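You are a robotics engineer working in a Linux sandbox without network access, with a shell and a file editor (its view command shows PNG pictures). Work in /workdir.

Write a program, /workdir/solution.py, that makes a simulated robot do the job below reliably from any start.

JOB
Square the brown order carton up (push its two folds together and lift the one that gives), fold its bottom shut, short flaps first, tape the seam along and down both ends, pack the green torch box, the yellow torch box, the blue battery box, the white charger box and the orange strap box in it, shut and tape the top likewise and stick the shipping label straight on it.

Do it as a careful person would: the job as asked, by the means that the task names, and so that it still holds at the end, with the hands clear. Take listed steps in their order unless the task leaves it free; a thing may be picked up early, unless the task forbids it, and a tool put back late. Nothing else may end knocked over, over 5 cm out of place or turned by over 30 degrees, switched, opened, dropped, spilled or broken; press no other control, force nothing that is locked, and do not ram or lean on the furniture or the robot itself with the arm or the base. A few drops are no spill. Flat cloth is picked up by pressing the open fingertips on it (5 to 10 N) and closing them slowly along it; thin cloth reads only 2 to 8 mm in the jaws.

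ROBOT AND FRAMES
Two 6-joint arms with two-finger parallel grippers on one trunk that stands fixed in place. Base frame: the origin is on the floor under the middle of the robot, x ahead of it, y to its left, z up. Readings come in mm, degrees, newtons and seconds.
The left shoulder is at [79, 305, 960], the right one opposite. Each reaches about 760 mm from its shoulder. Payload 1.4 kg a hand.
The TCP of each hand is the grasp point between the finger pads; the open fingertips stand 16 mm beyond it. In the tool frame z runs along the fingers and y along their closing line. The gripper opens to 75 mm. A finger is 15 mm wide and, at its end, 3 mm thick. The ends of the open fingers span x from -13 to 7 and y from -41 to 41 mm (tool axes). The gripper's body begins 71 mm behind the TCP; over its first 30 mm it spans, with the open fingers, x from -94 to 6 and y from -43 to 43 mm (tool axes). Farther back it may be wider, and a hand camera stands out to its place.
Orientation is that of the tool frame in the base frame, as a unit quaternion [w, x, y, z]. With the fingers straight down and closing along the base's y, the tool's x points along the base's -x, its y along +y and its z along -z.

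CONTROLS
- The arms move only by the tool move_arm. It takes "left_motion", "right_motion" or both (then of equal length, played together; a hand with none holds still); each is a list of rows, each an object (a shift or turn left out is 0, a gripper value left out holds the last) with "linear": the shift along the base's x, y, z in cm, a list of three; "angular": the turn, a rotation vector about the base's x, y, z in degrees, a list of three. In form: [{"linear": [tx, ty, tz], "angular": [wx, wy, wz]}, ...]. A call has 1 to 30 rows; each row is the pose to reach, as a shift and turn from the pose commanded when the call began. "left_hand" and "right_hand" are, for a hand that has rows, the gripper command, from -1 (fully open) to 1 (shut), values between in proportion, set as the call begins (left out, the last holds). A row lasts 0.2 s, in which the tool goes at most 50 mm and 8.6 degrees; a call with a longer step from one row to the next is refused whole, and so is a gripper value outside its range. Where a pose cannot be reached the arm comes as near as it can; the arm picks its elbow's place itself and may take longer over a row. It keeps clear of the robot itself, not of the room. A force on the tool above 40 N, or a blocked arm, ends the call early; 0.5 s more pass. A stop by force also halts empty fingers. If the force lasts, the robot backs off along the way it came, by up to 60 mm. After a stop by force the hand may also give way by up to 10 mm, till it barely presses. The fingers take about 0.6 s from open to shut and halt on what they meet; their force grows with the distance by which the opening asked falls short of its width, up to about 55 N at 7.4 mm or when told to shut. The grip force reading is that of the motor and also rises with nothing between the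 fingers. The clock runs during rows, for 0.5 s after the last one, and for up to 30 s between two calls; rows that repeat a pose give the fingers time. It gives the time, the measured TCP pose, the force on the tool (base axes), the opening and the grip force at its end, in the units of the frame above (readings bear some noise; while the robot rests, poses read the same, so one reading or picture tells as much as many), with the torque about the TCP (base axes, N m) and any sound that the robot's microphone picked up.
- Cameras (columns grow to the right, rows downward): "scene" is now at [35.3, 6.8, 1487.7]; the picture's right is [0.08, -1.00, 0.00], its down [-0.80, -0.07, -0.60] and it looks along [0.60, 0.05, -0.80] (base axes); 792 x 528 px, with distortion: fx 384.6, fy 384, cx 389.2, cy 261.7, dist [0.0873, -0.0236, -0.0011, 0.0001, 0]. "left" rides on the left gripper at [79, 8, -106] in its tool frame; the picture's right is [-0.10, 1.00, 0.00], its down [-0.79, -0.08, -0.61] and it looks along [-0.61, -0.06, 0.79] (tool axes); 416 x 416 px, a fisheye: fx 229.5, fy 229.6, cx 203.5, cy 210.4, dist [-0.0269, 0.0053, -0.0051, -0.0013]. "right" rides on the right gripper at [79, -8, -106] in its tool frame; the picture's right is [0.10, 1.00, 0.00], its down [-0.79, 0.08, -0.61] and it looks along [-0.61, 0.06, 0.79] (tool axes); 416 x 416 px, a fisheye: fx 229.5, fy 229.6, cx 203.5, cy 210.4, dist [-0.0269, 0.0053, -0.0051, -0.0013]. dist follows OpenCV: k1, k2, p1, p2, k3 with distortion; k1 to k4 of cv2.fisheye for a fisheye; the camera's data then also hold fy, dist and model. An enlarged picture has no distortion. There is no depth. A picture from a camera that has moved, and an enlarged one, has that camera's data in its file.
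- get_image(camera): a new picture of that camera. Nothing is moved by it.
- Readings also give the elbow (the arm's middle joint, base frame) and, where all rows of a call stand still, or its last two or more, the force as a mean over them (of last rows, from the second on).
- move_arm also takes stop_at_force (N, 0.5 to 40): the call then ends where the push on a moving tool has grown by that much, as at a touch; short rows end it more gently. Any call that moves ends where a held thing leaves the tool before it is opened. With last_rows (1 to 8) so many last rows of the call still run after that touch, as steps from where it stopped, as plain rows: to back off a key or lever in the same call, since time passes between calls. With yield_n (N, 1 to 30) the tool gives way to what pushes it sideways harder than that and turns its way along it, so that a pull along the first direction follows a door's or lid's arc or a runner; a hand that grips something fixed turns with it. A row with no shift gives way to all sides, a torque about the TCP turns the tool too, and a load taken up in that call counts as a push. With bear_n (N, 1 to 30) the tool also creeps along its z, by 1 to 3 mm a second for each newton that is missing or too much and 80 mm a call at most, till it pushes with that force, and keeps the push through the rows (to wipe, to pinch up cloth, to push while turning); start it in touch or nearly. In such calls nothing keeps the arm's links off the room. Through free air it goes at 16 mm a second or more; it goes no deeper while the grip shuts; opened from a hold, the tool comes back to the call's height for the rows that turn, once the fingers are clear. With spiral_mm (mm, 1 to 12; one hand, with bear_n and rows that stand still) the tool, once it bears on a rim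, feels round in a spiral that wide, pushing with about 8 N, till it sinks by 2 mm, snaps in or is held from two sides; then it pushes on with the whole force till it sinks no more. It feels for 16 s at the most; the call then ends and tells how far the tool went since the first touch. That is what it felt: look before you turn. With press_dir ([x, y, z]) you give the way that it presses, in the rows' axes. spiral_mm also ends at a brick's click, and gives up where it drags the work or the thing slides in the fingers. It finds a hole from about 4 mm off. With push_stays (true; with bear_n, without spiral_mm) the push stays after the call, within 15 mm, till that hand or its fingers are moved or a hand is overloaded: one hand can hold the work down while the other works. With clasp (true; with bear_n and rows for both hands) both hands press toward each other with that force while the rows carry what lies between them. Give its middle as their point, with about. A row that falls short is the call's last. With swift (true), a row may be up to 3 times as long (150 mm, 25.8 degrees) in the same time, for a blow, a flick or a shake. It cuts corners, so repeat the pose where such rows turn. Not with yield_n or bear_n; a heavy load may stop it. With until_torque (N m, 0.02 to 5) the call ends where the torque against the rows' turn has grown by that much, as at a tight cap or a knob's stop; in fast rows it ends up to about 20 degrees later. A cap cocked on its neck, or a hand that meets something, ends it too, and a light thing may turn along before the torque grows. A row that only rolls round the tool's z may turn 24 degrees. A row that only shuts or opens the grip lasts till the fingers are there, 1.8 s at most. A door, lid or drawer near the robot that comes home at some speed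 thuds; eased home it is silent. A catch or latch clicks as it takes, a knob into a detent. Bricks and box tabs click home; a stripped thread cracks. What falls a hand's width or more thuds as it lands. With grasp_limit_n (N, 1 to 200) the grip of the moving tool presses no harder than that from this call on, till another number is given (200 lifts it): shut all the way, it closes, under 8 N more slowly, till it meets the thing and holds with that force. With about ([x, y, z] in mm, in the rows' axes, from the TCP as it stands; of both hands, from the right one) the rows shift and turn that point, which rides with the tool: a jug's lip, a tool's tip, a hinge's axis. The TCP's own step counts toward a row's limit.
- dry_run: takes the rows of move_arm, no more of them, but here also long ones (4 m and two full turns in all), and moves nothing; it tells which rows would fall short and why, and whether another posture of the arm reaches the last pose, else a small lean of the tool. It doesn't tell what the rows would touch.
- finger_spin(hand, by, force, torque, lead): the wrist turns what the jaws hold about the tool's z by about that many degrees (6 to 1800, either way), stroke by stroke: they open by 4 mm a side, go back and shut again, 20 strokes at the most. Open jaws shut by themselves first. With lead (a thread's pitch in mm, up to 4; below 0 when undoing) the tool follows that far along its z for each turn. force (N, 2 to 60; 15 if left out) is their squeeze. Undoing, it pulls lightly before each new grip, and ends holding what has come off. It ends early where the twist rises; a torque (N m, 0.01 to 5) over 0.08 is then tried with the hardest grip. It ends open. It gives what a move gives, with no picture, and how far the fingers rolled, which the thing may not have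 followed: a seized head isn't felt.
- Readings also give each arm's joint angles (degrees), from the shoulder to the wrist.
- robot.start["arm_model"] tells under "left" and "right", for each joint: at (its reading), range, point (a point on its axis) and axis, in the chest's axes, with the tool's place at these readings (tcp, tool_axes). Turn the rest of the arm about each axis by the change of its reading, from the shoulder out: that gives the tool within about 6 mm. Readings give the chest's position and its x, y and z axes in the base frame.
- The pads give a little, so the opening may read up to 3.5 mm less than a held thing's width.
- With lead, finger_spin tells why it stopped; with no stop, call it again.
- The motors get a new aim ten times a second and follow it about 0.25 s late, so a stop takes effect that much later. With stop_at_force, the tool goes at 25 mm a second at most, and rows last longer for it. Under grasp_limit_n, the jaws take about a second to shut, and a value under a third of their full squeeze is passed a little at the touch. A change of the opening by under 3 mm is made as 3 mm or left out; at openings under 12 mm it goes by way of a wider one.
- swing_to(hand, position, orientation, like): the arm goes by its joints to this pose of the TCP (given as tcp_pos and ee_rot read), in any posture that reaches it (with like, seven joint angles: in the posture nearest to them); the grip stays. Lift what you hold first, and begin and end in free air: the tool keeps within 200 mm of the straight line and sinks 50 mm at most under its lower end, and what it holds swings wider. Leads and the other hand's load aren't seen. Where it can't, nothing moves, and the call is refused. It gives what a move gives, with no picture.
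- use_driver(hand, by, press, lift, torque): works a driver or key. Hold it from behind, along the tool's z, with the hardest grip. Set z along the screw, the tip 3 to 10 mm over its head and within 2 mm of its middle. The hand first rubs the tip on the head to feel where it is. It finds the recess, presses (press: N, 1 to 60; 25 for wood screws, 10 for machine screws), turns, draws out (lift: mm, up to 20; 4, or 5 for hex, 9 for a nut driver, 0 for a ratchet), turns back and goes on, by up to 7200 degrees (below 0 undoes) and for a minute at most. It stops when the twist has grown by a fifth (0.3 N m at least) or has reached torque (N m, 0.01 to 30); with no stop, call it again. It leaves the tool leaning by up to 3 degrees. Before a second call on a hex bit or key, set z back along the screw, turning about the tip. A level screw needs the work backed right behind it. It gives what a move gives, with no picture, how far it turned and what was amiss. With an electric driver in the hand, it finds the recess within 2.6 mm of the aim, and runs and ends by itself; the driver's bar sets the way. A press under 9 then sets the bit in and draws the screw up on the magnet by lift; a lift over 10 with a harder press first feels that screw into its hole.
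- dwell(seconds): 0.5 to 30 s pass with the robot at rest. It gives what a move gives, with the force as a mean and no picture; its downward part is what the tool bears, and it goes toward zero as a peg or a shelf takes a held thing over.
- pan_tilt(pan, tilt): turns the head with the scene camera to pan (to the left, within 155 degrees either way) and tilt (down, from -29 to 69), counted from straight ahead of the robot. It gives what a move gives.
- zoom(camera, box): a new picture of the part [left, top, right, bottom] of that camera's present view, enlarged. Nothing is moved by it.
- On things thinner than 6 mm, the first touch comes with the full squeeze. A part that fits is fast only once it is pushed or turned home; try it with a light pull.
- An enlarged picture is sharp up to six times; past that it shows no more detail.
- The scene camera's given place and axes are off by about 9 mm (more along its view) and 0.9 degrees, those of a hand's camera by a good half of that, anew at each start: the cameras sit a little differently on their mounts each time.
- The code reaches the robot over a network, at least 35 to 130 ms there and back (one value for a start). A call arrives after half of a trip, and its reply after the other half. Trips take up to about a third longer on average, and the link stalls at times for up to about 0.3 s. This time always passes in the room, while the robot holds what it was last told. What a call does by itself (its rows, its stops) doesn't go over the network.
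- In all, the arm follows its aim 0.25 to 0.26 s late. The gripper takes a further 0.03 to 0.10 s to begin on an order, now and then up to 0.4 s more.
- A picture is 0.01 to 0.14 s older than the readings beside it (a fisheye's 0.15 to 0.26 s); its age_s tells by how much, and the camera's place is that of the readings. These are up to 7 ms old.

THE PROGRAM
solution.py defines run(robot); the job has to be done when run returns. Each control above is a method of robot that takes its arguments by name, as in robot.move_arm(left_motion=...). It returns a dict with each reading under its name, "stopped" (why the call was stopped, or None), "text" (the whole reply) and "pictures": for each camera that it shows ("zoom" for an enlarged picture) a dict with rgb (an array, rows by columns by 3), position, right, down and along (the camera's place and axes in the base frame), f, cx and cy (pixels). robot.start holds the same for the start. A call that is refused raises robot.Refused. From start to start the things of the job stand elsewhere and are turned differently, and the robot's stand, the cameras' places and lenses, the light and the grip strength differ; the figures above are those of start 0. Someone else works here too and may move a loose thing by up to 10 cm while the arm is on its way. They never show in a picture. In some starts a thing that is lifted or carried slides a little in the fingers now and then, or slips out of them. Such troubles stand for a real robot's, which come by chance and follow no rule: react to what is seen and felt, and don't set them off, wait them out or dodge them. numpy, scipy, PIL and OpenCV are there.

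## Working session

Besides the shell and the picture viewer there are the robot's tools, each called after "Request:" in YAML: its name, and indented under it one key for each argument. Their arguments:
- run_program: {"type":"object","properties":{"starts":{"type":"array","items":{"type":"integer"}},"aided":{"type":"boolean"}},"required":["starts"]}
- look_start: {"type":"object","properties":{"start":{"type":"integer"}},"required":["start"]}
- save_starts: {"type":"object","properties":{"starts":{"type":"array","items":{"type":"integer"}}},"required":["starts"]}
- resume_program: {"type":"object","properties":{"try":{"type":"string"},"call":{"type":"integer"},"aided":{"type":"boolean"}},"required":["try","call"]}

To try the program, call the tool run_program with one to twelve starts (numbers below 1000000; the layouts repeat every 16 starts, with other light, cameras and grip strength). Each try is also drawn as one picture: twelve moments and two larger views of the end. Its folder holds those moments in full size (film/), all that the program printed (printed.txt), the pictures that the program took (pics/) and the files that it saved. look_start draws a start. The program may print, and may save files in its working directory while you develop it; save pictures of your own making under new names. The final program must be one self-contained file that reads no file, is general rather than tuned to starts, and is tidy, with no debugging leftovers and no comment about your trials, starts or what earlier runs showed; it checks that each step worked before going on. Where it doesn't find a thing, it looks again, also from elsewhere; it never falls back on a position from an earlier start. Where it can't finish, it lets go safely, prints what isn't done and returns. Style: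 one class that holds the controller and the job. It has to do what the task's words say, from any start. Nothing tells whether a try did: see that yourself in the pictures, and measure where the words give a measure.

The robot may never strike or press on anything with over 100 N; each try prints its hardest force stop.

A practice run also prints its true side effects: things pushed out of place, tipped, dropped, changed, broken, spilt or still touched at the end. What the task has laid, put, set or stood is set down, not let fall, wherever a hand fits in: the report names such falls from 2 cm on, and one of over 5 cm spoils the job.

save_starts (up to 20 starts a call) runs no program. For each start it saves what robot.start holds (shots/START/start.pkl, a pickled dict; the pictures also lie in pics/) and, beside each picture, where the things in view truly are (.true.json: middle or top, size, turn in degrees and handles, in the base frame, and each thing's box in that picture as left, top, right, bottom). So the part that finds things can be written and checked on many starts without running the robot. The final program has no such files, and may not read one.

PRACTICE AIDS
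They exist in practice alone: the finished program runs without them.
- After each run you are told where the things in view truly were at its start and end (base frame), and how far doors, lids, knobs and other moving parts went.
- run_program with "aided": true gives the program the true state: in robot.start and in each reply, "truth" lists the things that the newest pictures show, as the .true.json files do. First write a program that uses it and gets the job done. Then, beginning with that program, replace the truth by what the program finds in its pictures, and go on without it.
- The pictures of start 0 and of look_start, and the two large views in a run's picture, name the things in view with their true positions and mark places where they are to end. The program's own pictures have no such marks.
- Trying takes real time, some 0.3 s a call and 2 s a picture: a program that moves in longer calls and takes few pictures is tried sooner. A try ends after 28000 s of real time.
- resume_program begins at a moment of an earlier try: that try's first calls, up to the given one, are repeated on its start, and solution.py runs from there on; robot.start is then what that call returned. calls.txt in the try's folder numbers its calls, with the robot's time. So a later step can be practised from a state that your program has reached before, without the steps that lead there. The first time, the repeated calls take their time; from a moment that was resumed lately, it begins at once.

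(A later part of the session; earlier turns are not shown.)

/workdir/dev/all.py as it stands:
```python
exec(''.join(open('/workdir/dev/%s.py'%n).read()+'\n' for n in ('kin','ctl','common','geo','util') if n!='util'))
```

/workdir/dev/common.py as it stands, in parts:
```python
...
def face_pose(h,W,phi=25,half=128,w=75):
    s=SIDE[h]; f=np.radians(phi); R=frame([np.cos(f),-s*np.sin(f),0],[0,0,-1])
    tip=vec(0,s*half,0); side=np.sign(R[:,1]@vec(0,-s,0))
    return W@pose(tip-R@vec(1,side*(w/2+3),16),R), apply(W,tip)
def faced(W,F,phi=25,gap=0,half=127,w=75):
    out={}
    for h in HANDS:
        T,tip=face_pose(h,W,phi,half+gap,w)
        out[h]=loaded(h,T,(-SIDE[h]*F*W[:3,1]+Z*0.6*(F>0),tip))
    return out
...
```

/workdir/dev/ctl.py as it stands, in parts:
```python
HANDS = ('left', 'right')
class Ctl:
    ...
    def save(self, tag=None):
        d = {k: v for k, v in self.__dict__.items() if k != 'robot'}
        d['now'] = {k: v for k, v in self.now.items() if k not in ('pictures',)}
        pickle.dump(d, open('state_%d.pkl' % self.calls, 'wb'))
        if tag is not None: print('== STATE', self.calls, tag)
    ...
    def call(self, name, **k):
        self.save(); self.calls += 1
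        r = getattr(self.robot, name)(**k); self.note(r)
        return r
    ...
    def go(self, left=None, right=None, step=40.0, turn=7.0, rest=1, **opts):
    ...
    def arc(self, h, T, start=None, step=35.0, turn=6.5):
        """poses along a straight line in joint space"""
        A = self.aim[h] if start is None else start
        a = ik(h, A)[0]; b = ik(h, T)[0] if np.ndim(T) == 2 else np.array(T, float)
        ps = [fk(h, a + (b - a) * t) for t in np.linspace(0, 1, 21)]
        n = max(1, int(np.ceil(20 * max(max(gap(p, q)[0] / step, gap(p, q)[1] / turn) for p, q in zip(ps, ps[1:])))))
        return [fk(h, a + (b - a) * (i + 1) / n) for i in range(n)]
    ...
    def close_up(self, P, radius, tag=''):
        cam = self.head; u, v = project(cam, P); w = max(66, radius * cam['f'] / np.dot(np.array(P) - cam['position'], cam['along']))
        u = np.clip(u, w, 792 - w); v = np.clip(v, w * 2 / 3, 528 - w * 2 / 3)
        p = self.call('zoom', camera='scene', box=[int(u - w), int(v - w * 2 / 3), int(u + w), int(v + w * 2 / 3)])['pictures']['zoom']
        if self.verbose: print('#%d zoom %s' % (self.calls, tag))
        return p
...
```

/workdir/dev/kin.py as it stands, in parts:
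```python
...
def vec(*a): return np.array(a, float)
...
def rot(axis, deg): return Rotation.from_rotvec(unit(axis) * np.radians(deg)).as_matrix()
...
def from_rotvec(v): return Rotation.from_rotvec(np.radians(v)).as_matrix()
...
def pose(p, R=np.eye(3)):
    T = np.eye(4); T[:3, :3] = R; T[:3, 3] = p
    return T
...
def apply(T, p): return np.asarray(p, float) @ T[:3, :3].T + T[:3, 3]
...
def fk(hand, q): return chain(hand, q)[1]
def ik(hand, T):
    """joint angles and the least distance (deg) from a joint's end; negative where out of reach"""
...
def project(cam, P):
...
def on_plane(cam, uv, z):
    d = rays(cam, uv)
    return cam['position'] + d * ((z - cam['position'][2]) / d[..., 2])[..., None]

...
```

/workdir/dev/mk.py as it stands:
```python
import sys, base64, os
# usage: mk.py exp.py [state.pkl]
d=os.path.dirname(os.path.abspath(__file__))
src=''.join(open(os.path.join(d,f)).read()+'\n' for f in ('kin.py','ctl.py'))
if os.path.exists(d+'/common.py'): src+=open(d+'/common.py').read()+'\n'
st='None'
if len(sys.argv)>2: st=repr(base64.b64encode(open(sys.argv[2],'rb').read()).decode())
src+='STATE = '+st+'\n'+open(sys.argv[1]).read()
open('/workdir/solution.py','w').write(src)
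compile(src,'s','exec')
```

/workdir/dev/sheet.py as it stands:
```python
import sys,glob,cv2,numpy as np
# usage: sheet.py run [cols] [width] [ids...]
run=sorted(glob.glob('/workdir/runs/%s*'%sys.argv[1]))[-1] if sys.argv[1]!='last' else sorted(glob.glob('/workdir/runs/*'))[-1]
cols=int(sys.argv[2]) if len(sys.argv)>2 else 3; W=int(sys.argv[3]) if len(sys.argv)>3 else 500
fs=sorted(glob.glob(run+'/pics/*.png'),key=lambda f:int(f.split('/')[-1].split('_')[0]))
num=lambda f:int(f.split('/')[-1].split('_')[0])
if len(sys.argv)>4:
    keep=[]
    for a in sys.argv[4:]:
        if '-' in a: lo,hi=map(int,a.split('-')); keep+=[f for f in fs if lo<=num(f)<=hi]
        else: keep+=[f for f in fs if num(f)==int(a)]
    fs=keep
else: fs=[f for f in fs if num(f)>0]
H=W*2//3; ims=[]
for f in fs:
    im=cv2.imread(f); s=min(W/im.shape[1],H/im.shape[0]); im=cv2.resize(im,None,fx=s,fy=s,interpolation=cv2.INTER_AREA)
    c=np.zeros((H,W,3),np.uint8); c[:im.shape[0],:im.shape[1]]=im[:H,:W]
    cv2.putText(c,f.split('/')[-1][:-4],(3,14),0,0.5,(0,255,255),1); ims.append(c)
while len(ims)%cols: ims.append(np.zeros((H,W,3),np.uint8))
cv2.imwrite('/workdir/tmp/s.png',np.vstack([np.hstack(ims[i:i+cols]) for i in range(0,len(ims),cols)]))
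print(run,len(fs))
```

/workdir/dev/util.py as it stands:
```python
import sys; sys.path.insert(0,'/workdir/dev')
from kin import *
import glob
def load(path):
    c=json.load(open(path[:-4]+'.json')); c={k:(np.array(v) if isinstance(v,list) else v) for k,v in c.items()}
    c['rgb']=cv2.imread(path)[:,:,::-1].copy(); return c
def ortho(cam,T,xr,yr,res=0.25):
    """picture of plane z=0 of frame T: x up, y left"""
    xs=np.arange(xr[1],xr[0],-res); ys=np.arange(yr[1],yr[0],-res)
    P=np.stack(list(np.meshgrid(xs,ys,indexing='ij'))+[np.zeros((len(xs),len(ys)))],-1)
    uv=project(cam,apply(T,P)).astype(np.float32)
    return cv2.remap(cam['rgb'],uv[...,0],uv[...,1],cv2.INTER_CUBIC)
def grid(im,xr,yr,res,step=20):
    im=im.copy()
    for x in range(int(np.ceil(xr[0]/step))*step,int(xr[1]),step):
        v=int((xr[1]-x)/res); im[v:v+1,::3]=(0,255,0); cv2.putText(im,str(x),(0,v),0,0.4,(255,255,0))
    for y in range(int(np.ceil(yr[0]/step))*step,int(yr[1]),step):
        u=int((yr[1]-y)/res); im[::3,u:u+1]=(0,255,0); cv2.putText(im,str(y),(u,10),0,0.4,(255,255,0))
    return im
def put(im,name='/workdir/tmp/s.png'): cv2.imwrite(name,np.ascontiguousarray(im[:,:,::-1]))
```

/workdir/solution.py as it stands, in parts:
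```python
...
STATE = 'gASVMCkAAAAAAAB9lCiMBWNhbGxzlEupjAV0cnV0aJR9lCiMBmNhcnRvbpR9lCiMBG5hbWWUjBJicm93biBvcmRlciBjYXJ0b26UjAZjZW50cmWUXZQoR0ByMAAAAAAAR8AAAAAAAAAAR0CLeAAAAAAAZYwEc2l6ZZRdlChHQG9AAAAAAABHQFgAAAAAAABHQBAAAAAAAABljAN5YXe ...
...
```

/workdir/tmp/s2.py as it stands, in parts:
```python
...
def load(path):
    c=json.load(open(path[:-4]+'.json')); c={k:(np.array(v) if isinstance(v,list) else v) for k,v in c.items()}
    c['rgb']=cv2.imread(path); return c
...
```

```bash
cd /workdir; cat dev/e10.py; echo; cat dev/e9c.py; grep -h ">>" runs/031_start12/printed.txt runs/029_start*/printed.txt runs/027_start9/printed.txt | cut -c1-400 | head -30
```

```text
def run(robot):
    c=Ctl(robot,STATE); c.verbose=False
    C=pose([413,77,740],rot(Z,-11)); RC=C[:3,:3]; mid=apply(C,[0,-120,60]); lean=rot(Y,-20)
    def both(F,inc,t,tl,down=2.5,up=0,d=9):
        a=np.radians(inc); fold=vec(0,127-434*np.cos(a),4+434*np.sin(a)); u=unit(vec(0,127,4)-fold); R=rot(X,t)@lean@frame(-Z,-X)
        T=C@pose(fold+R@vec(-4,-5,d-16),R)
        tip=apply(C,[0,129,up]); L1=tip_pose(tip,RC@rot(X,-tl)@lean@frame(-Z,-X),x=6)
        return dict(left=loaded('left',L1,(RC@(-F*u*vec(1,1,0.3)+vec(0,0,-down)),tip)),right=loaded('right',T,(RC@(F*u+vec(0,0,0.6)),apply(C,fold))))
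    def see():
        c.close_up(mid,350); t=c.truth; return t['carton left wall']['now'],t['carton back wall']['centre'][2]
    for inc,t,tl in ((9,-20,20),(9,-12,20),(9,-20,35),(9,-20,5),(5,-15,20),(9,-30,20),(9,-5,20)):
        c.go(**seq([both(3,4,5,15),both(3,0.7,8,15)]),step=8,rest=3); c.go(**seq([both(5,0.7,8,15),both(5,4,8,15),both(5,inc,t,tl)]),step=8,rest=1); print((inc,t,tl),see(),end=': ')
        for F in (8,11,14,17,20,24):
            c.go(**both(F,inc,t,tl),step=8,rest=1); s=see(); print(F,s,end=' ')
            if s[0]>4: break
        print()

def run(robot):
    c=Ctl(robot,STATE); c.verbose=False
    P=vec(405.5,2.5,850); W=lambda P,p,yaw=5: pose(P,rot(Z,yaw)@rot(Y,p))
    F=10
    def see(t):
        c.close_up(P+vec(0,0,70),260); b=body(c); print('>>',t,b.get('left wall'),b.get('right wall'),b.get('back wall'),'gap %.1f'%np.linalg.norm(tips(c,'left')-tips(c,'right')),c.push('left'))
    g=clasped(W(P+vec(0,0,30),30),0,gap=40)
    c.go(left=c.arc('left',g['left']),right=c.arc('right',g['right']),grip={'left':60,'right':60})
    c.go(**clasped(W(P,30),0,gap=5),step=15,rest=1)
    c.go(**clasped(W(P,30),F),step=8,rest=2); see('clasp'); c.save('clasp')
    P=vec(420,0,850); W=lambda P,p: pose(P,rot(Y,p))
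    c.go(**clasped(W(P+vec(0,0,90),30),F),step=15,rest=1); see('up')
    for p in (36,48,66,90,120): c.go(**clasped(W(P+vec(0,0,90),p),F),step=10,turn=3,rest=1); see(p)
    c.save()
>> 18 2.0 178.0; >> 22 2.0 178.0; >> 26 2.0 178.0; >> 30 2.0 178.0;    ! ['stops so far: 1, the hardest at 40 N', 'stopped in row 16 (left hand): the force on the tool passed its limit at 40 N (the readings are from after the stop); the commanded pose is now the measured one']
>> over 2.0 178.0;    ! ['stops so far: 1, the hardest at 40 N']
>> back 2.0 178.0;    ! ['stops so far: 1, the hardest at 40 N']
>> free 2.3 177.7; == STATE 22 squared
>> 27 clasp ([336.0, -48.0, 944.0], 52.1) ([319.0, -202.0, 744.0], 52.1) gap 262.0 [ -3.2 -15.5 -10.3]
>> 29 up ([320.0, 33.0, 946.0], 29.4) ([317.0, -143.0, 766.0], 29.4) gap 200.2 [-1.6  4.6  1.2]
>> 31 48 ([327.0, 33.0, 944.0], 29.4) None gap 200.4 [-1.8  4.2  0.9]
>> 18 2.0 178.0; >> 22 20.5 159.5;    ! ['stops so far: 1, the hardest at 40 N', 'stopped in row 16 (left hand): the force on the tool passed its limit at 40 N (the readings are from after the stop); the commanded pose is now the measured one']
>> over 59.5 120.5;    ! ['stops so far: 2, the hardest at 40 N', 'stopped in row 4 (left hand): the force on the tool passed its limit at 40 N (the readings are from after the stop); the commanded pose is now the measured one']
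>> back 63.7 116.3;    ! ['stops so far: 2, the hardest at 40 N']
>> free 6.1 173.9; == STATE 18 squared
>> 23 clasp ([394.0, 123.0, 755.0], 6.1) None gap 215.2 [-1.   1.3  0.4]
>> 25 up ([391.0, 139.0, 749.0], 2.0) None gap 205.6 [-0.8  2.7  0.9]
>> 27 48 ([391.0, 139.0, 749.0], 2.0) None gap 205.7 [-0.5  2.2  0.9]
>> 18 2.0 178.0; >> 22 21.6 158.4; >> over 135.0 45.0; >> back 94.4 45.0; >> free 94.4 85.6; == STATE 19 squared
>> 24 clasp ([412.0, 131.0, 834.0], 89.6) ([391.0, -122.0, 834.0], 89.6) gap 246.1 [-0.4 -7.6  0.4]
>> 26 up ([423.0, 125.0, 921.0], 92.5) ([414.0, -129.0, 913.0], 92.5) gap 244.7 [ 0.1 -8.7  0.7]
>> 28 48 ([414.0, 112.0, 913.0], 109.3) ([405.0, -129.0, 835.0], 109.3) gap 226.8 [-0.1 -2.7  0.4]
>> left out 131.8 48.2 [391.0, 185.0, 810.0] [407.0, -1.0, 742.0] -85.0 P [-0.   1.3 -1.2] [407.6 -17.  874.3]
>> 135 135.0 45.0 [390.0, 189.0, 806.0] [407.0, -1.0, 742.0] -85.0 P [ 0.3  0.8 -2.7] [407.7  -9.9 867.8]
>> 143 135.0 45.0 [390.0, 189.0, 806.0] [407.0, -1.0, 742.0] -85.0 P [ 0.5  2.9 -6.9] [408.2 -10.5 864.6]
>> 150 135.0 45.0 [390.0, 189.0, 806.0] [407.0, -1.0, 742.0] -85.0 P [  0.7   4.5 -10.2] [409.6 -13.4 860.2]
>> back 91.6 45.0 [395.0, 129.0, 834.0] [406.0, 0.0, 742.0] -85.0 P [-0.3  0.   0.9] [ 418.5 -222.2  886.3]
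>> free 91.6 45.0 [395.0, 129.0, 834.0] [406.0, 0.0, 742.0] -85.0 P [-0.2  0.   1.1] [ 418.  -261.7  905.5]
```

```bash
cd /workdir && ls runs/031_start12/pics runs/027_start9/pics; python3 dev/sheet.py 029_start6 4 400
```

```text
runs/027_start9/pics:
024_zoom.json
024_zoom.png
026_zoom.json
026_zoom.png
029_zoom.json
029_zoom.png
031_zoom.json
031_zoom.png
033_zoom.json
033_zoom.png
036_zoom.json
036_zoom.png
038_zoom.json
038_zoom.png

runs/031_start12/pics:
014_zoom.json
014_zoom.png
016_zoom.json
016_zoom.png
019_zoom.json
019_zoom.png
021_zoom.json
021_zoom.png
023_zoom.json
023_zoom.png
025_zoom.json
025_zoom.png
029_zoom.json
029_zoom.png
031_zoom.json
031_zoom.png
035_zoom.json
035_zoom.png
037_zoom.json
037_zoom.png
041_zoom.json
041_zoom.png
043_zoom.json
043_zoom.png
047_zoom.json
047_zoom.png
049_zoom.json
049_zoom.png
053_zoom.json
053_zoom.png
055_zoom.json
055_zoom.png
059_zoom.json
059_zoom.png
061_zoom.json
061_zoom.png
/workdir/runs/029_start6 10
```

View /workdir/tmp/s.png

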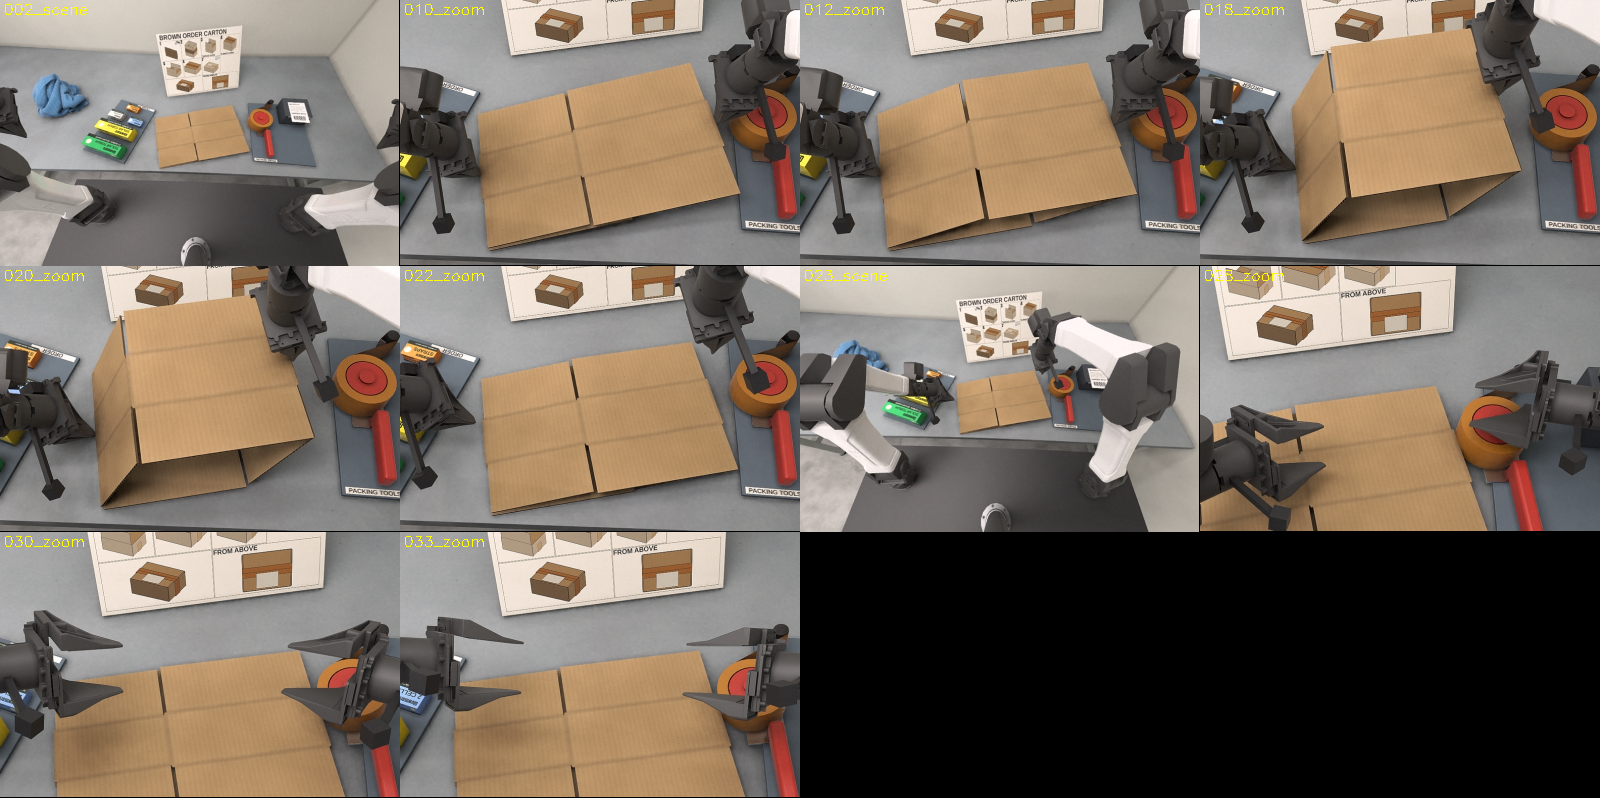

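```bash
cd /workdir && cat > dev/e36.py <<'EOF'
def run(robot):
    c=Ctl(robot,STATE); c.verbose=False
    P={h:fk(h,[-75,0,88,80,90,-20]) for h in HANDS}
    c.go(left=c.arc('left',P['left']),right=c.arc('right',P['right']),grip={'left':0,'right':0})
    for pan,tilt in ((-45,66),(-30,35),(30,35),(45,66),(0,68),(0,30),(0,53)):
        c.call('pan_tilt',pan=pan,tilt=tilt); p=c.call('get_image',camera='scene')['pictures']['scene']; c.head={k:v for k,v in p.items() if k!='rgb'}
    for P in (vec(450,450,760),vec(450,50,745),vec(450,-330,770)): c.close_up(P,290)
    print(c.now['head pan, tilt'])
    json.dump(c.truth,open('truth.json','w'))
EOF
python3 dev/mk.py dev/e36.py
```

```text
(no output)
```

Request:
run_program:
  starts: [4,7]
  aided: true

```text
start 4: the program ran to its end; ended at 17 s after 18 calls; force stops 0; side effects: none; picture: runs/072_start4/film.png
truly, at the start (base frame, mm): green torch box middle [758.0, 442.0, 776.0], turned -66.0 degrees; brown order carton inside top [467.0, 75.0, 833.0], turned -86.0 degrees; yellow torch box middle [676.0, 405.0, 776.0], turned -66.0 degrees; blue battery box middle [582.0, 420.0, 759.0], turned -66.0 degrees; white charger box middle [625.0, 325.0, 765.0], turned -66.0 degrees; orange strap box middle [540.0, 344.0, 760.0], turned -66.0 degrees; shipping label middle [552.0, -481.0, 823.0], turned -97.0 degrees; brown order carton back bottom flap middle [430.0, -108.0, 752.0], turned to 0.0 degrees (shut 90.0, open 0.0); brown order carton front bottom flap middle [416.0, 71.0, 742.0], turned to 0.0 degrees (shut 90.0, open 0.0); brown order carton left bottom flap middle [417.0, 107.0, 749.0], turned to 0.0 degrees (shut 90.0, open 0.0); brown order carton back wall middle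 [523.0, -101.0, 752.0], turned to 178.0 degrees (shut 90.0, open 0.0); brown order carton left wall middle [507.0, 114.0, 749.0], turned to 2.0 degrees (shut 90.0, open 0.0); brown order carton back top flap middle [617.0, -93.0, 752.0], turned to 0.0 degrees (shut 90.0, open 0.0); brown order carton front top flap middle [603.0, 86.0, 742.0], turned to 0.0 degrees (shut 90.0, open 0.0); brown order carton left top flap middle [596.0, 121.0, 749.0], turned to 0.0 degrees (shut 90.0, open 0.0); red tape gun middle [504.0, -319.0, 777.0], turned -7.0 degrees
truly, at the end (base frame, mm): green torch box middle [758.0, 442.0, 776.0], turned -66.0 degrees; brown order carton inside top [467.0, 75.0, 833.0], turned -86.0 degrees; yellow torch box middle [676.0, 405.0, 776.0], turned -66.0 degrees; blue battery box middle [582.0, 420.0, 759.0], turned -66.0 degrees; white charger box middle [625.0, 325.0, 765.0], turned -66.0 degrees; orange strap box middle [540.0, 344.0, 760.0], turned -66.0 degrees; shipping label middle [552.0, -481.0, 823.0], turned -97.0 degrees
truly, parts that move: brown order carton back bottom flap turns from 90 (shut) to 0 (open) degrees: 0 at the start, 0 to 0 on the way, 0 at the end; brown order carton front bottom flap turns from 90 (shut) to 0 (open) degrees: 0 at the start, 0 to 0 on the way, 0 at the end; brown order carton left bottom flap turns from 90 (shut) to 0 (open) degrees: 0 at the start, 0 to 0 on the way, 0 at the end; brown order carton back wall turns from 90 (shut) to 0 (open) degrees: 178 at the start, 178 to 178 on the way, 178 at the end; brown order carton left wall turns from 90 (shut) to 0 (open) degrees: 2 at the start, 2 to 2 on the way, 2 at the end; brown order carton back top flap turns from 90 (shut) to 0 (open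) degrees: 0 at the start, 0 to 0 on the way, 0 at the end; brown order carton front top flap turns from 90 (shut) to 0 (open) degrees: 0 at the start, 0 to 0 on the way, 0 at the end; brown order carton left top flap turns from 90 (shut) to 0 (open) degrees: 0 at the start, 0 to 0 on the way, 0 at the end
[-0.1, 53.0]

start 7: the program ran to its end; ended at 16 s after 18 calls; force stops 0; side effects: none; picture: runs/072_start7/film.png
truly, at the start (base frame, mm): green torch box middle [536.0, 411.0, 776.0], turned 97.0 degrees; brown order carton inside top [394.0, 126.0, 833.0], turned -81.0 degrees; yellow torch box middle [626.0, 422.0, 776.0], turned 97.0 degrees; blue battery box middle [711.0, 380.0, 759.0], turned 97.0 degrees; white charger box middle [699.0, 483.0, 765.0], turned 97.0 degrees; orange strap box middle [775.0, 440.0, 760.0], turned 97.0 degrees; shipping label middle [559.0, -421.0, 823.0], turned -95.0 degrees; brown order carton back bottom flap middle [372.0, -60.0, 752.0], turned to 0.0 degrees (shut 90.0, open 0.0); brown order carton front bottom flap middle [343.0, 118.0, 742.0], turned to 0.0 degrees (shut 90.0, open 0.0); brown order carton left bottom flap middle [342.0, 153.0, 749.0], turned to 0.0 degrees (shut 90.0, open 0.0); brown order carton back wall middle [464.0, -45.0, 752.0], turned to 178.0 degrees (shut 90.0, open 0.0); brown order carton left wall middle [430.0, 167.0, 749.0], turned to 2.0 degrees (shut 90.0, open 0.0); brown order carton back top flap middle [557.0, -30.0, 752.0], turned to 0.0 degrees (shut 90.0, open 0.0); brown order carton left top flap middle [519.0, 181.0, 749.0], turned to 0.0 degrees (shut 90.0, open 0.0); brown order carton front top flap middle [529.0, 147.0, 742.0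], turned to 0.0 degrees (shut 90.0, open 0.0); red tape gun middle [507.0, -260.0, 777.0], turned -5.0 degrees
truly, at the end (base frame, mm): green torch box middle [536.0, 411.0, 776.0], turned 97.0 degrees; brown order carton inside top [394.0, 126.0, 833.0], turned -81.0 degrees; yellow torch box middle [626.0, 422.0, 776.0], turned 97.0 degrees; blue battery box middle [711.0, 380.0, 759.0], turned 97.0 degrees; white charger box middle [699.0, 483.0, 765.0], turned 97.0 degrees; orange strap box middle [775.0, 440.0, 760.0], turned 97.0 degrees; shipping label middle [559.0, -421.0, 823.0], turned -95.0 degrees
truly, parts that move: brown order carton back bottom flap turns from 90 (shut) to 0 (open) degrees: 0 at the start, 0 to 0 on the way, 0 at the end; brown order carton front bottom flap turns from 90 (shut) to 0 (open) degrees: 0 at the start, 0 to 0 on the way, 0 at the end; brown order carton left bottom flap turns from 90 (shut) to 0 (open) degrees: 0 at the start, 0 to 0 on the way, 0 at the end; brown order carton back wall turns from 90 (shut) to 0 (open) degrees: 178 at the start, 178 to 178 on the way, 178 at the end; brown order carton left wall turns from 90 (shut) to 0 (open) degrees: 2 at the start, 2 to 2 on the way, 2 at the end; brown order carton back top flap turns from 90 (shut) to 0 (open) degrees: 0 at the start, 0 to 0 on the way, 0 at the end; brown order carton left top flap turns from 90 (shut) to 0 (open) degrees: 0 at the start, 0 to 0 on the way, 0 at the end; brown order carton front top flap turns from 90 (shut) to 0 (open) degrees: 0 at the start, 0 to 0 on the way, 0 at the end
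[0.0, 52.9]
```

```bash
cd /workdir && python3 dev/sheet.py 072_start4 4 440; python3 - <<'EOF'
import json,glob,numpy as np
for f in sorted(glob.glob('/workdir/runs/072_start4/pics/*.json')):
    if 'true' in f: continue
    c=json.load(open(f)); print(f.split('/')[-1],c['position'],np.round(c['along'],4),round(c['f'],1),c['cx'])
EOF
```

```text
/workdir/runs/072_start4 10
000_left.json [130.2, 520.3, 1081.7] [ 0.6052 -0.0508 -0.7944] 229.5 203.5
000_right.json [192.6, -24.9, 1082.0] [ 0.6031  0.0658 -0.7949] 229.5 203.5
000_scene.json [26.7, -7.4, 1478.5] [ 0.4986 -0.0507 -0.8653] 360.1 389.2
004_scene.json [-0.3, -45.7, 1471.3] [ 0.2881 -0.2877 -0.9134] 360.1 389.2
006_scene.json [39.3, -49.4, 1516.6] [ 0.7097 -0.4109 -0.5722] 360.1 389.2
008_scene.json [39.3, 49.4, 1516.7] [ 0.7099  0.4107 -0.5722] 360.1 389.2
010_scene.json [-0.3, 45.6, 1471.2] [ 0.2876  0.2871 -0.9137] 360.1 389.2
012_scene.json [15.6, -0.1, 1469.0] [ 3.744e-01 -3.000e-04 -9.273e-01] 360.1 389.2
014_scene.json [55.4, -0.1, 1525.1] [ 8.657e-01 -8.000e-04 -5.006e-01] 360.1 389.2
016_scene.json [35.8, -0.1, 1488.0] [ 6.024e-01 -6.000e-04 -7.982e-01] 360.1 389.2
017_zoom.json [35.8, -0.1, 1488.0] [ 6.024e-01 -6.000e-04 -7.982e-01] 1133.4 1000.6
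018_zoom.json [35.8, -0.1, 1488.0] [ 6.024e-01 -6.000e-04 -7.982e-01] 1151.0 464.9
019_zoom.json [35.8, -0.1, 1488.0] [ 6.024e-01 -6.000e-04 -7.982e-01] 1122.7 -41.9
```

View /workdir/tmp/s.png

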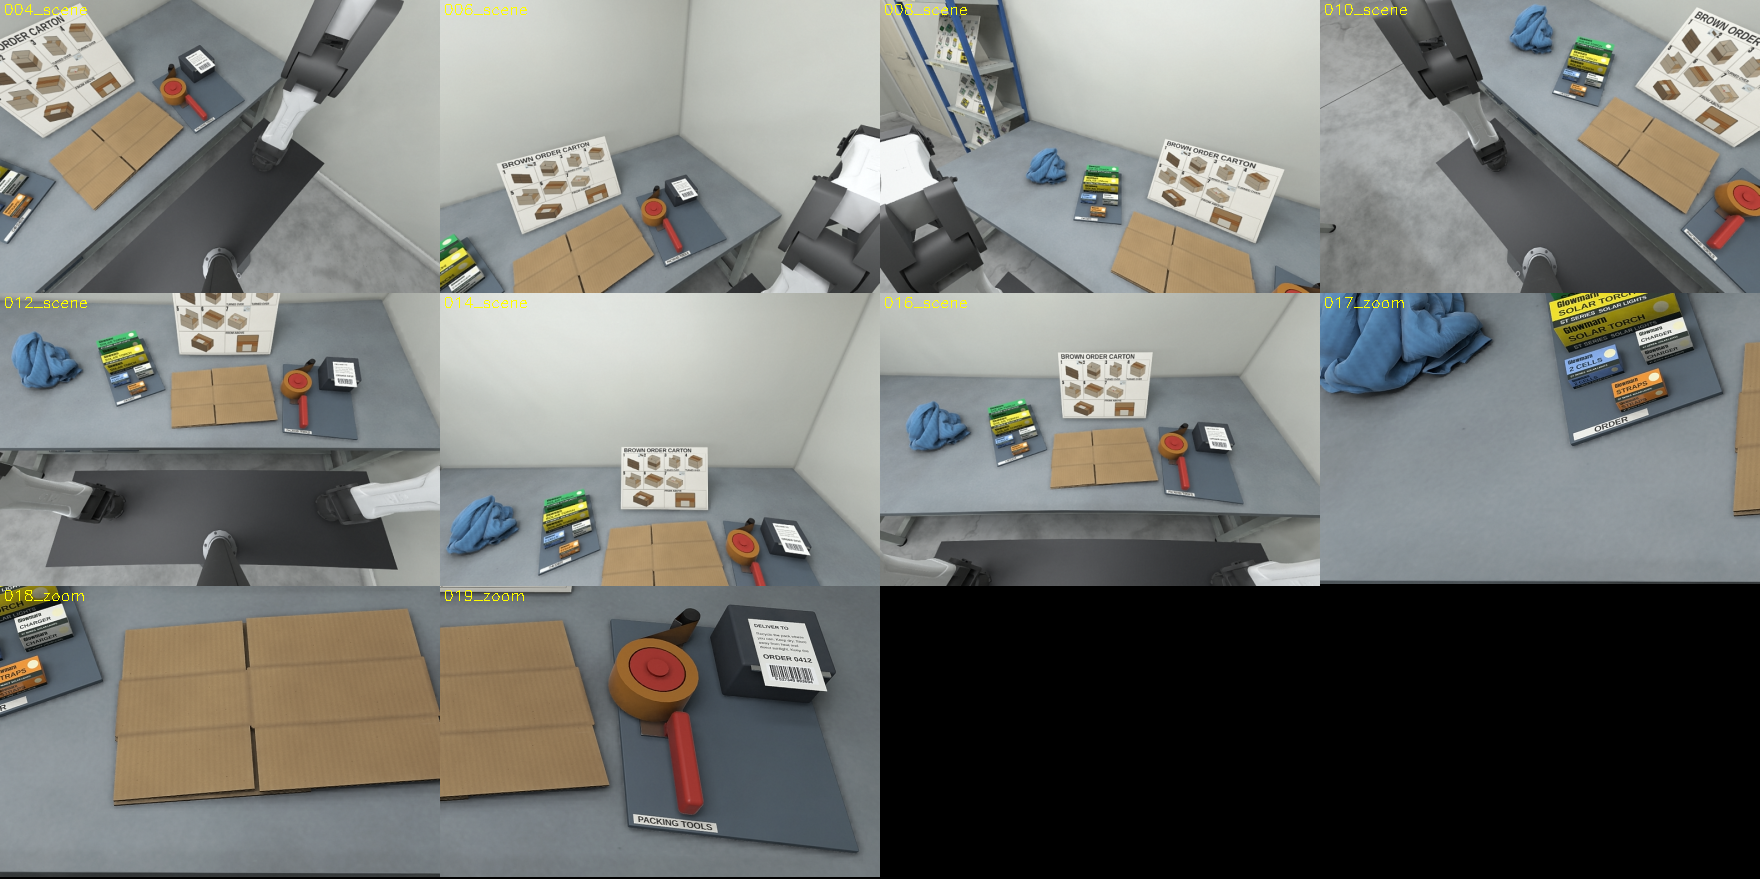

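```bash
cd /workdir && cat > tmp/cal.py <<'EOF'
import sys; sys.path.insert(0,'dev')
from util import *
from scipy.optimize import least_squares
def mounted(cam,e):
    R=np.column_stack([cam['right'],cam['down'],cam['along']]); R2=R@from_rotvec(e[3:])
    return dict(cam,position=cam['position']+R@e[:3],right=R2[:,0],down=R2[:,1],along=R2[:,2])
xs=np.arange(1000,200,-1.5); ys=np.arange(750,-650,-1.5)
GRID=np.stack(list(np.meshgrid(xs,ys,indexing='ij'))+[np.full((len(xs),len(ys)),746.)],-1)
def flat(cam):
    uv=project(cam,GRID).astype(np.float32); g=cv2.cvtColor(cam['rgb'],cv2.COLOR_RGB2GRAY).astype(np.float32)
    im=cv2.remap(g,uv[...,0],uv[...,1],cv2.INTER_CUBIC,borderMode=cv2.BORDER_REPLICATE)
    d=GRID-cam['position']; front=(d@cam['along'])/np.linalg.norm(d,axis=-1)>0.5
    ok=front&(uv[...,0]>12)&(uv[...,0]<780)&(uv[...,1]>12)&(uv[...,1]<516)
    im=np.log(cv2.GaussianBlur(im,(0,0),1.2).clip(0)+10); im=np.clip(128+250*(im-cv2.GaussianBlur(im,(0,0),10)),0,255).astype(np.uint8)
    return im,cv2.erode(ok.astype(np.uint8),np.ones((21,21)))
def calibrate(cams,rounds=2):
    e=np.zeros(6)
    for _ in range(rounds):
        now=[mounted(c,e) for c in cams]; F=[flat(c) for c in now]; pairs=[]
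        for i in range(len(cams)):
            for j in range(i):
                p=cv2.goodFeaturesToTrack(F[i][0],400,0.02,8,mask=F[i][1]&F[j][1])
                if p is None: continue
                k=dict(winSize=(19,19),maxLevel=2); q,s,_=cv2.calcOpticalFlowPyrLK(F[i][0],F[j][0],p,None,**k); b,s2,_=cv2.calcOpticalFlowPyrLK(F[j][0],F[i][0],q,None,**k)
                ok=(s[:,0]>0)&(s2[:,0]>0)&(np.linalg.norm(b-p,axis=-1)[:,0]<0.4)
                W=lambda p:np.column_stack([xs[0]-1.5*p[ok,0,1],ys[0]-1.5*p[ok,0,0],np.full(ok.sum(),746.)])
                pairs.append((i,j,project(now[i],W(p)),project(now[j],W(q))))
        def res(e):
            now=[mounted(c,e) for c in cams]; out=[e/vec(6,6,9,.6,.6,.6)*0.5]
            for i,j,a,b in pairs: out.append((on_plane(now[i],a,746)-on_plane(now[j],b,746))[:,:2].ravel())
            return np.concatenate(out)
        for fs in (2,0.5): e=least_squares(res,e,loss='cauchy',f_scale=fs,x_scale=vec(5,5,5,.5,.5,.5)).x
        r=res(e)
    return e,len(r)//2,np.median(np.abs(r))
if __name__=='__main__':
    np.set_printoptions(precision=2)
    for run in ('072_start4','072_start7'):
        L=lambda n:load('runs/%s/pics/%03d_scene.png'%(run,n))
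        for ids in ((4,6,8,10,12,14,16),(4,10,14),(4,6,8,10),(4,10,12,14)):
            e,n,m=calibrate([L(i) for i in ids]); print(run,ids,e,n,round(m,2))
        e=calibrate([L(i) for i in (4,6,8,10,12,14,16)])[0]; np.save('tmp/e_%s.npy'%run,e)
EOF
time python3 tmp/cal.py; cat runs/072_start4/truth.json | python3 -c "
import json,sys
for k,v in json.load(sys.stdin).items():
    if k in ('carton','shipping label','red tape gun','carton back wall','carton back bottom flap','carton left top flap','carton left wall'): print(k,{a:b for a,b in v.items() if a not in ('box','name')})"
```

```text
072_start4 (4, 6, 8, 10, 12, 14, 16) [-2.89  3.1  10.17  0.8  -0.62 -0.07] 4829 1.35
072_start4 (4, 10, 14) [-3.28  6.25 11.13  0.91 -0.61 -0.09] 542 1.69
072_start4 (4, 6, 8, 10) [-3.51  3.7   7.91  0.84 -0.59 -0.06] 951 1.88
072_start4 (4, 10, 12, 14) [-2.57  4.58 11.12  0.85 -0.64 -0.09] 1384 1.2
072_start7 (4, 6, 8, 10, 12, 14, 16) [ 4.64 -3.59 -8.9   0.58 -0.14 -0.17] 4769 1.31
072_start7 (4, 10, 14) [ 2.8  -3.02 -8.79  0.62 -0.04 -0.14] 561 1.56
072_start7 (4, 6, 8, 10) [ 2.41 -3.96 -9.11  0.55 -0.04 -0.19] 1057 1.71
072_start7 (4, 10, 12, 14) [ 3.72 -2.59 -8.57  0.62 -0.09 -0.17] 1369 1.21
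shipping label {'centre': [552.0, -481.0, 823.0], 'size': [76.0, 114.0, 0.0], 'yaw': -97.0, 'tilt': 0, 'foot_top_z': [822.0, 824.0], 'call': 18}
carton back bottom flap {'centre': [430.0, -108.0, 752.0], 'handles': [[396.0, -151.0, 752.0]], 'moves': 'turns', 'axis': [0.08, -1.0, 0.0], 'pivot': [475.0, -104.0, 752.0], 'now': 0.0, 'shut_open': [90.0, 0.0], 'call': 0}
carton back wall {'centre': [523.0, -101.0, 752.0], 'moves': 'turns', 'axis': [-1.0, -0.08, 0.0], 'pivot': [533.0, -225.0, 750.0], 'now': 178.0, 'shut_open': [90.0, 0.0], 'call': 0}
carton left wall {'centre': [507.0, 114.0, 749.0], 'moves': 'turns', 'axis': [-1.0, -0.08, 0.0], 'pivot': [514.0, 24.0, 750.0], 'now': 2.0, 'shut_open': [90.0, 0.0], 'call': 0}
carton left top flap {'centre': [596.0, 121.0, 749.0], 'handles': [[633.0, 123.0, 749.0]], 'moves': 'turns', 'axis': [-0.08, 1.0, -0.03], 'pivot': [551.0, 117.0, 749.0], 'now': 0.0, 'shut_open': [90.0, 0.0], 'call': 0}
red tape gun {'centre': [504.0, -319.0, 777.0], 'size': [307.0, 125.0, 58.0], 'yaw': -7.0, 'tilt': 0, 'foot_top_z': [748.0, 806.0], 'handles': [[409.0, -325.0, 777.0]], 'call': 0}
carton {'centre': [509.0, 79.0, 742.0], 'size': [250.0, 96.0, 4.0], 'yaw': -86.0, 'tilt': 0, 'foot_top_z': [740.0, 743.0], 'call': 17}
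real	0m22.564s
user	0m35.900s
sys	0m1.726s
```

```bash
cd /workdir && cat > tmp/ov.py <<'EOF'
exec(open('tmp/cal.py').read().split("if __name__")[0])
import itertools
def cuboid(T,size): return apply(T,np.array(list(itertools.product((-.5,.5),repeat=3)))*size)
def draw(im,cam,P,col,s=1):
    uv=project(cam,P)
    for i in range(8):
        for b in (1,2,4):
            if i&b==0: cv2.line(im,tuple(np.round((uv[i]*s+(s-1)/2)*16).astype(int)),tuple(np.round((uv[i|b]*s+(s-1)/2)*16).astype(int)),col,1,cv2.LINE_AA,4)
rows=[]
for run in ('072_start4','072_start7'):
    e=np.load('tmp/e_%s.npy'%run); T=json.load(open('runs/%s/truth.json'%run)); ims=[]
    for n in (17,18,19):
        cam=load('runs/%s/pics/%03d_zoom.png'%(run,n)); im=cam['rgb'].copy()
        for c,col in ((cam,(255,0,0)),(mounted(cam,e),(0,255,0))):
            for k,t in T.items():
                if 'box' in k or k=='shipping label': draw(im,c,cuboid(pose(t['centre'],rot(Z,t['yaw'])),t['size']),col)
            t=T['carton']; C=pose(t['centre'],rot(Z,t['yaw']+90))
            draw(im,c,cuboid(C@pose([0,-180,9.8]),[277,250,3.5]),col)
        ims.append(im[:,100:700])
    rows.append(np.hstack(ims))
put(np.vstack(rows))
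EOF
python3 tmp/ov.py
```

```text
(no output)
```

View /workdir/tmp/s.png

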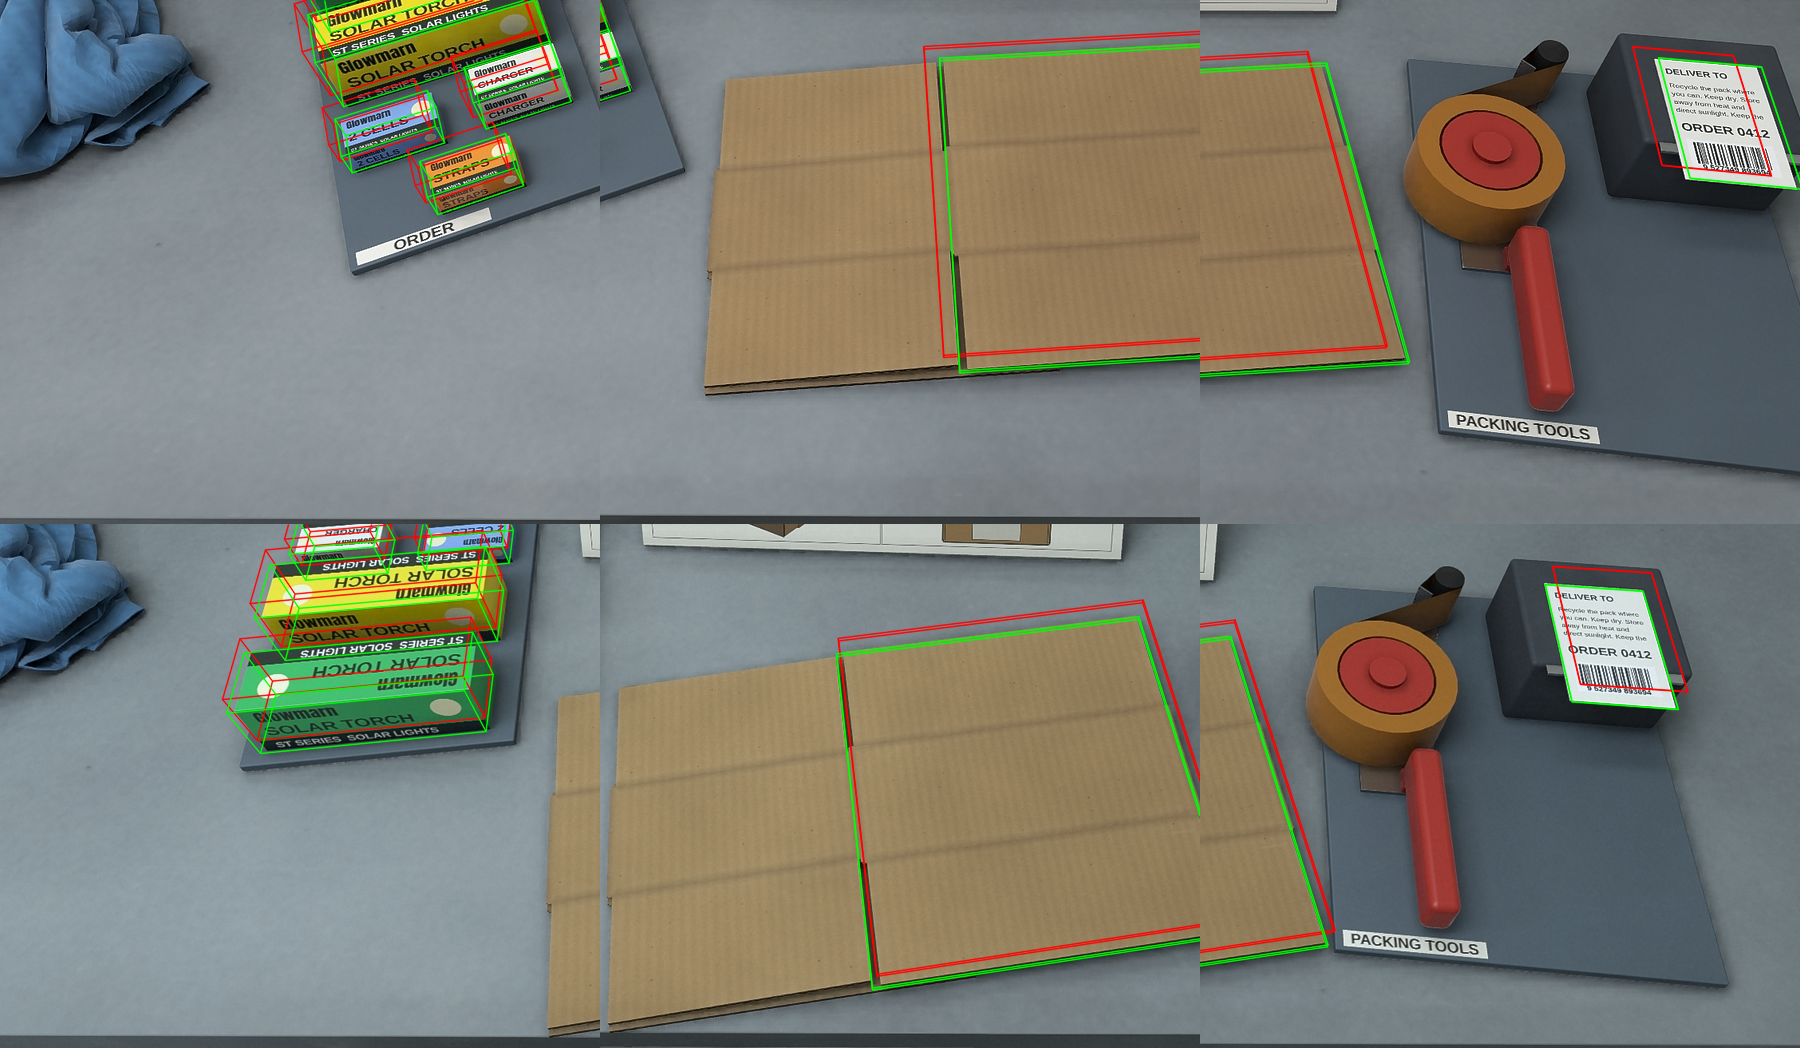

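```bash
cd /workdir
grep -h "heard" runs/056*/printed.txt runs/058*/printed.txt | head -5; python3 - <<'EOF'
exec(open('/workdir/dev/all.py').read())
for phi in (20,25,32):
 for z in (879,834,805):
  for p in (110,115,122):
    print('phi',phi,'z',z,'p',p,[[round(min(min(ik(h,T)[1],ik(h,face_pose(h,pose([x,y,z],rot(Z,yaw)@rot(Y,p)),phi)[0])[1]) for h,T in faced(pose([x,y,z],rot(Z,yaw)@rot(Y,p)),6,phi).items())) for x in (390,410,425,450)] for y,yaw in ((0,0),(50,0),(50,6),(100,0))])
print('start pitch')
for p in (25,32,50):
  for x in (336,380,420,530):
    print(p,x,[round(min(ik(h,T)[1] for h,T in faced(pose([x,y,z],rot(Z,yaw)@rot(Y,p)),6,25).items())) for y,yaw,z in ((-40,0,834),(50,-8,834),(110,-5,834),(110,12,834),(10,19,834),(0,0,925),(100,0,925))])
EOF
```

```text
   ! ['heard: rip']
   ! ['heard: rip']
   ! ['heard: rip']
   ! ['heard: rip']
   ! ['heard: rip, rip']
phi 20 z 879 p 110 [[10, 5, 1, -8], [8, 4, 0, -12], [2, -6, -18, -18], [4, 0, -4, -14]]
phi 20 z 879 p 115 [[3, -2, -7, -23], [1, -4, -9, -25], [-7, -22, -22, -28], [-2, -7, -18, -27]]
phi 20 z 879 p 122 [[-7, -14, -28, -27], [-8, -16, -25, -29], [-27, -27, -27, -41], [-11, -23, -29, -32]]
phi 20 z 834 p 110 [[18, 13, 9, 1], [16, 11, 8, 0], [10, 3, -4, -13], [12, 8, 4, -9]]
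phi 20 z 834 p 115 [[11, 6, 1, -13], [9, 4, 0, -15], [1, -8, -17, -23], [5, 1, -4, -18]]
phi 20 z 834 p 122 [[1, -6, -14, -23], [-1, -7, -20, -25], [-14, -22, -22, -37], [-4, -13, -18, -27]]
phi 20 z 805 p 110 [[22, 18, 14, 6], [20, 16, 12, 5], [14, 8, 2, -10], [17, 13, 9, 0]]
phi 20 z 805 p 115 [[15, 10, 5, -7], [13, 8, 4, -12], [6, -3, -14, -21], [10, 5, 1, -11]]
phi 20 z 805 p 122 [[5, -2, -9, -20], [3, -3, -13, -22], [-9, -19, -19, -36], [0, -7, -15, -24]]
phi 25 z 879 p 110 [[12, 8, 5, -4], [9, 5, 2, -7], [5, -1, -9, -17], [5, 1, -3, -12]]
phi 25 z 879 p 115 [[6, 1, -3, -17], [3, -2, -6, -19], [-3, -12, -21, -23], [-1, -6, -11, -27]]
phi 25 z 879 p 122 [[-3, -10, -17, -27], [-6, -12, -19, -29], [-16, -26, -26, -36], [-10, -16, -24, -32]]
phi 25 z 834 p 110 [[20, 16, 12, 5], [17, 13, 9, 2], [13, 7, 1, -12], [12, 8, 5, -3]]
phi 25 z 834 p 115 [[13, 9, 4, -6], [10, 6, 2, -9], [5, -3, -16, -18], [6, 1, -3, -14]]
phi 25 z 834 p 122 [[4, -2, -8, -22], [1, -5, -11, -24], [-8, -21, -21, -32], [-3, -9, -16, -27]]
phi 25 z 805 p 110 [[25, 20, 17, 9], [22, 17, 14, 7], [17, 12, 6, -9], [17, 13, 9, 2]]
phi 25 z 805 p 115 [[18, 13, 9, -1], [15, 10, 6, -4], [9, 2, -10, -17], [10, 6, 1, -9]]
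phi 25 z 805 p 122 [[8, 2, -4, -19], [5, -1, -7, -21], [-4, -18, -18, -31], [1, -5, -12, -24]]
phi 32 z 879 p 110 [[16, 12, 9, 1], [11, 7, 4, -3], [10, 4, -2, -16], [5, 1, -2, -10]]
phi 32 z 879 p 115 [[10, 5, 1, -8], [5, 1, -3, -13], [2, -5, -15, -20], [0, -5, -9, -21]]
phi 32 z 879 p 122 [[1, -5, -10, -26], [-3, -9, -14, -29], [-9, -25, -25, -28], [-9, -14, -20, -32]]
phi 32 z 834 p 110 [[23, 19, 16, 9], [19, 15, 11, 4], [17, 12, 6, -11], [13, 9, 5, -2]]
phi 32 z 834 p 115 [[17, 12, 8, 0], [12, 8, 4, -5], [9, 3, -4, -15], [7, 2, -2, -12]]
phi 32 z 834 p 122 [[8, 2, -3, -21], [3, -2, -7, -24], [-2, -13, -20, -25], [-2, -7, -13, -27]]
phi 32 z 805 p 110 [[28, 24, 20, 13], [23, 19, 15, 9], [21, 16, 11, -8], [17, 13, 10, 2]]
phi 32 z 805 p 115 [[21, 16, 12, 4], [16, 12, 8, -1], [13, 7, 0, -12], [11, 6, 2, -8]]
phi 32 z 805 p 122 [[11, 6, 1, -17], [7, 2, -3, -21], [2, -9, -17, -25], [2, -4, -9, -24]]
start pitch
25 336 [-2, 4, 5, -13, -6, 10, 11]
25 380 [8, 11, 15, -3, 0, 17, 17]
25 420 [17, 18, 24, 6, 8, 25, 25]
25 530 [37, 33, 37, 31, 26, 50, 49]
32 336 [3, 7, 11, -7, -3, 16, 17]
32 380 [13, 14, 20, 2, 4, 24, 24]
32 420 [22, 22, 29, 11, 11, 31, 31]
32 530 [49, 45, 46, 37, 35, 56, 52]
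50 336 [18, 19, 27, 9, 8, 32, 34]
50 380 [28, 27, 36, 18, 15, 40, 41]
50 420 [37, 35, 44, 26, 23, 48, 50]
50 530 [59, 53, 50, 53, 48, 63, 54]
```

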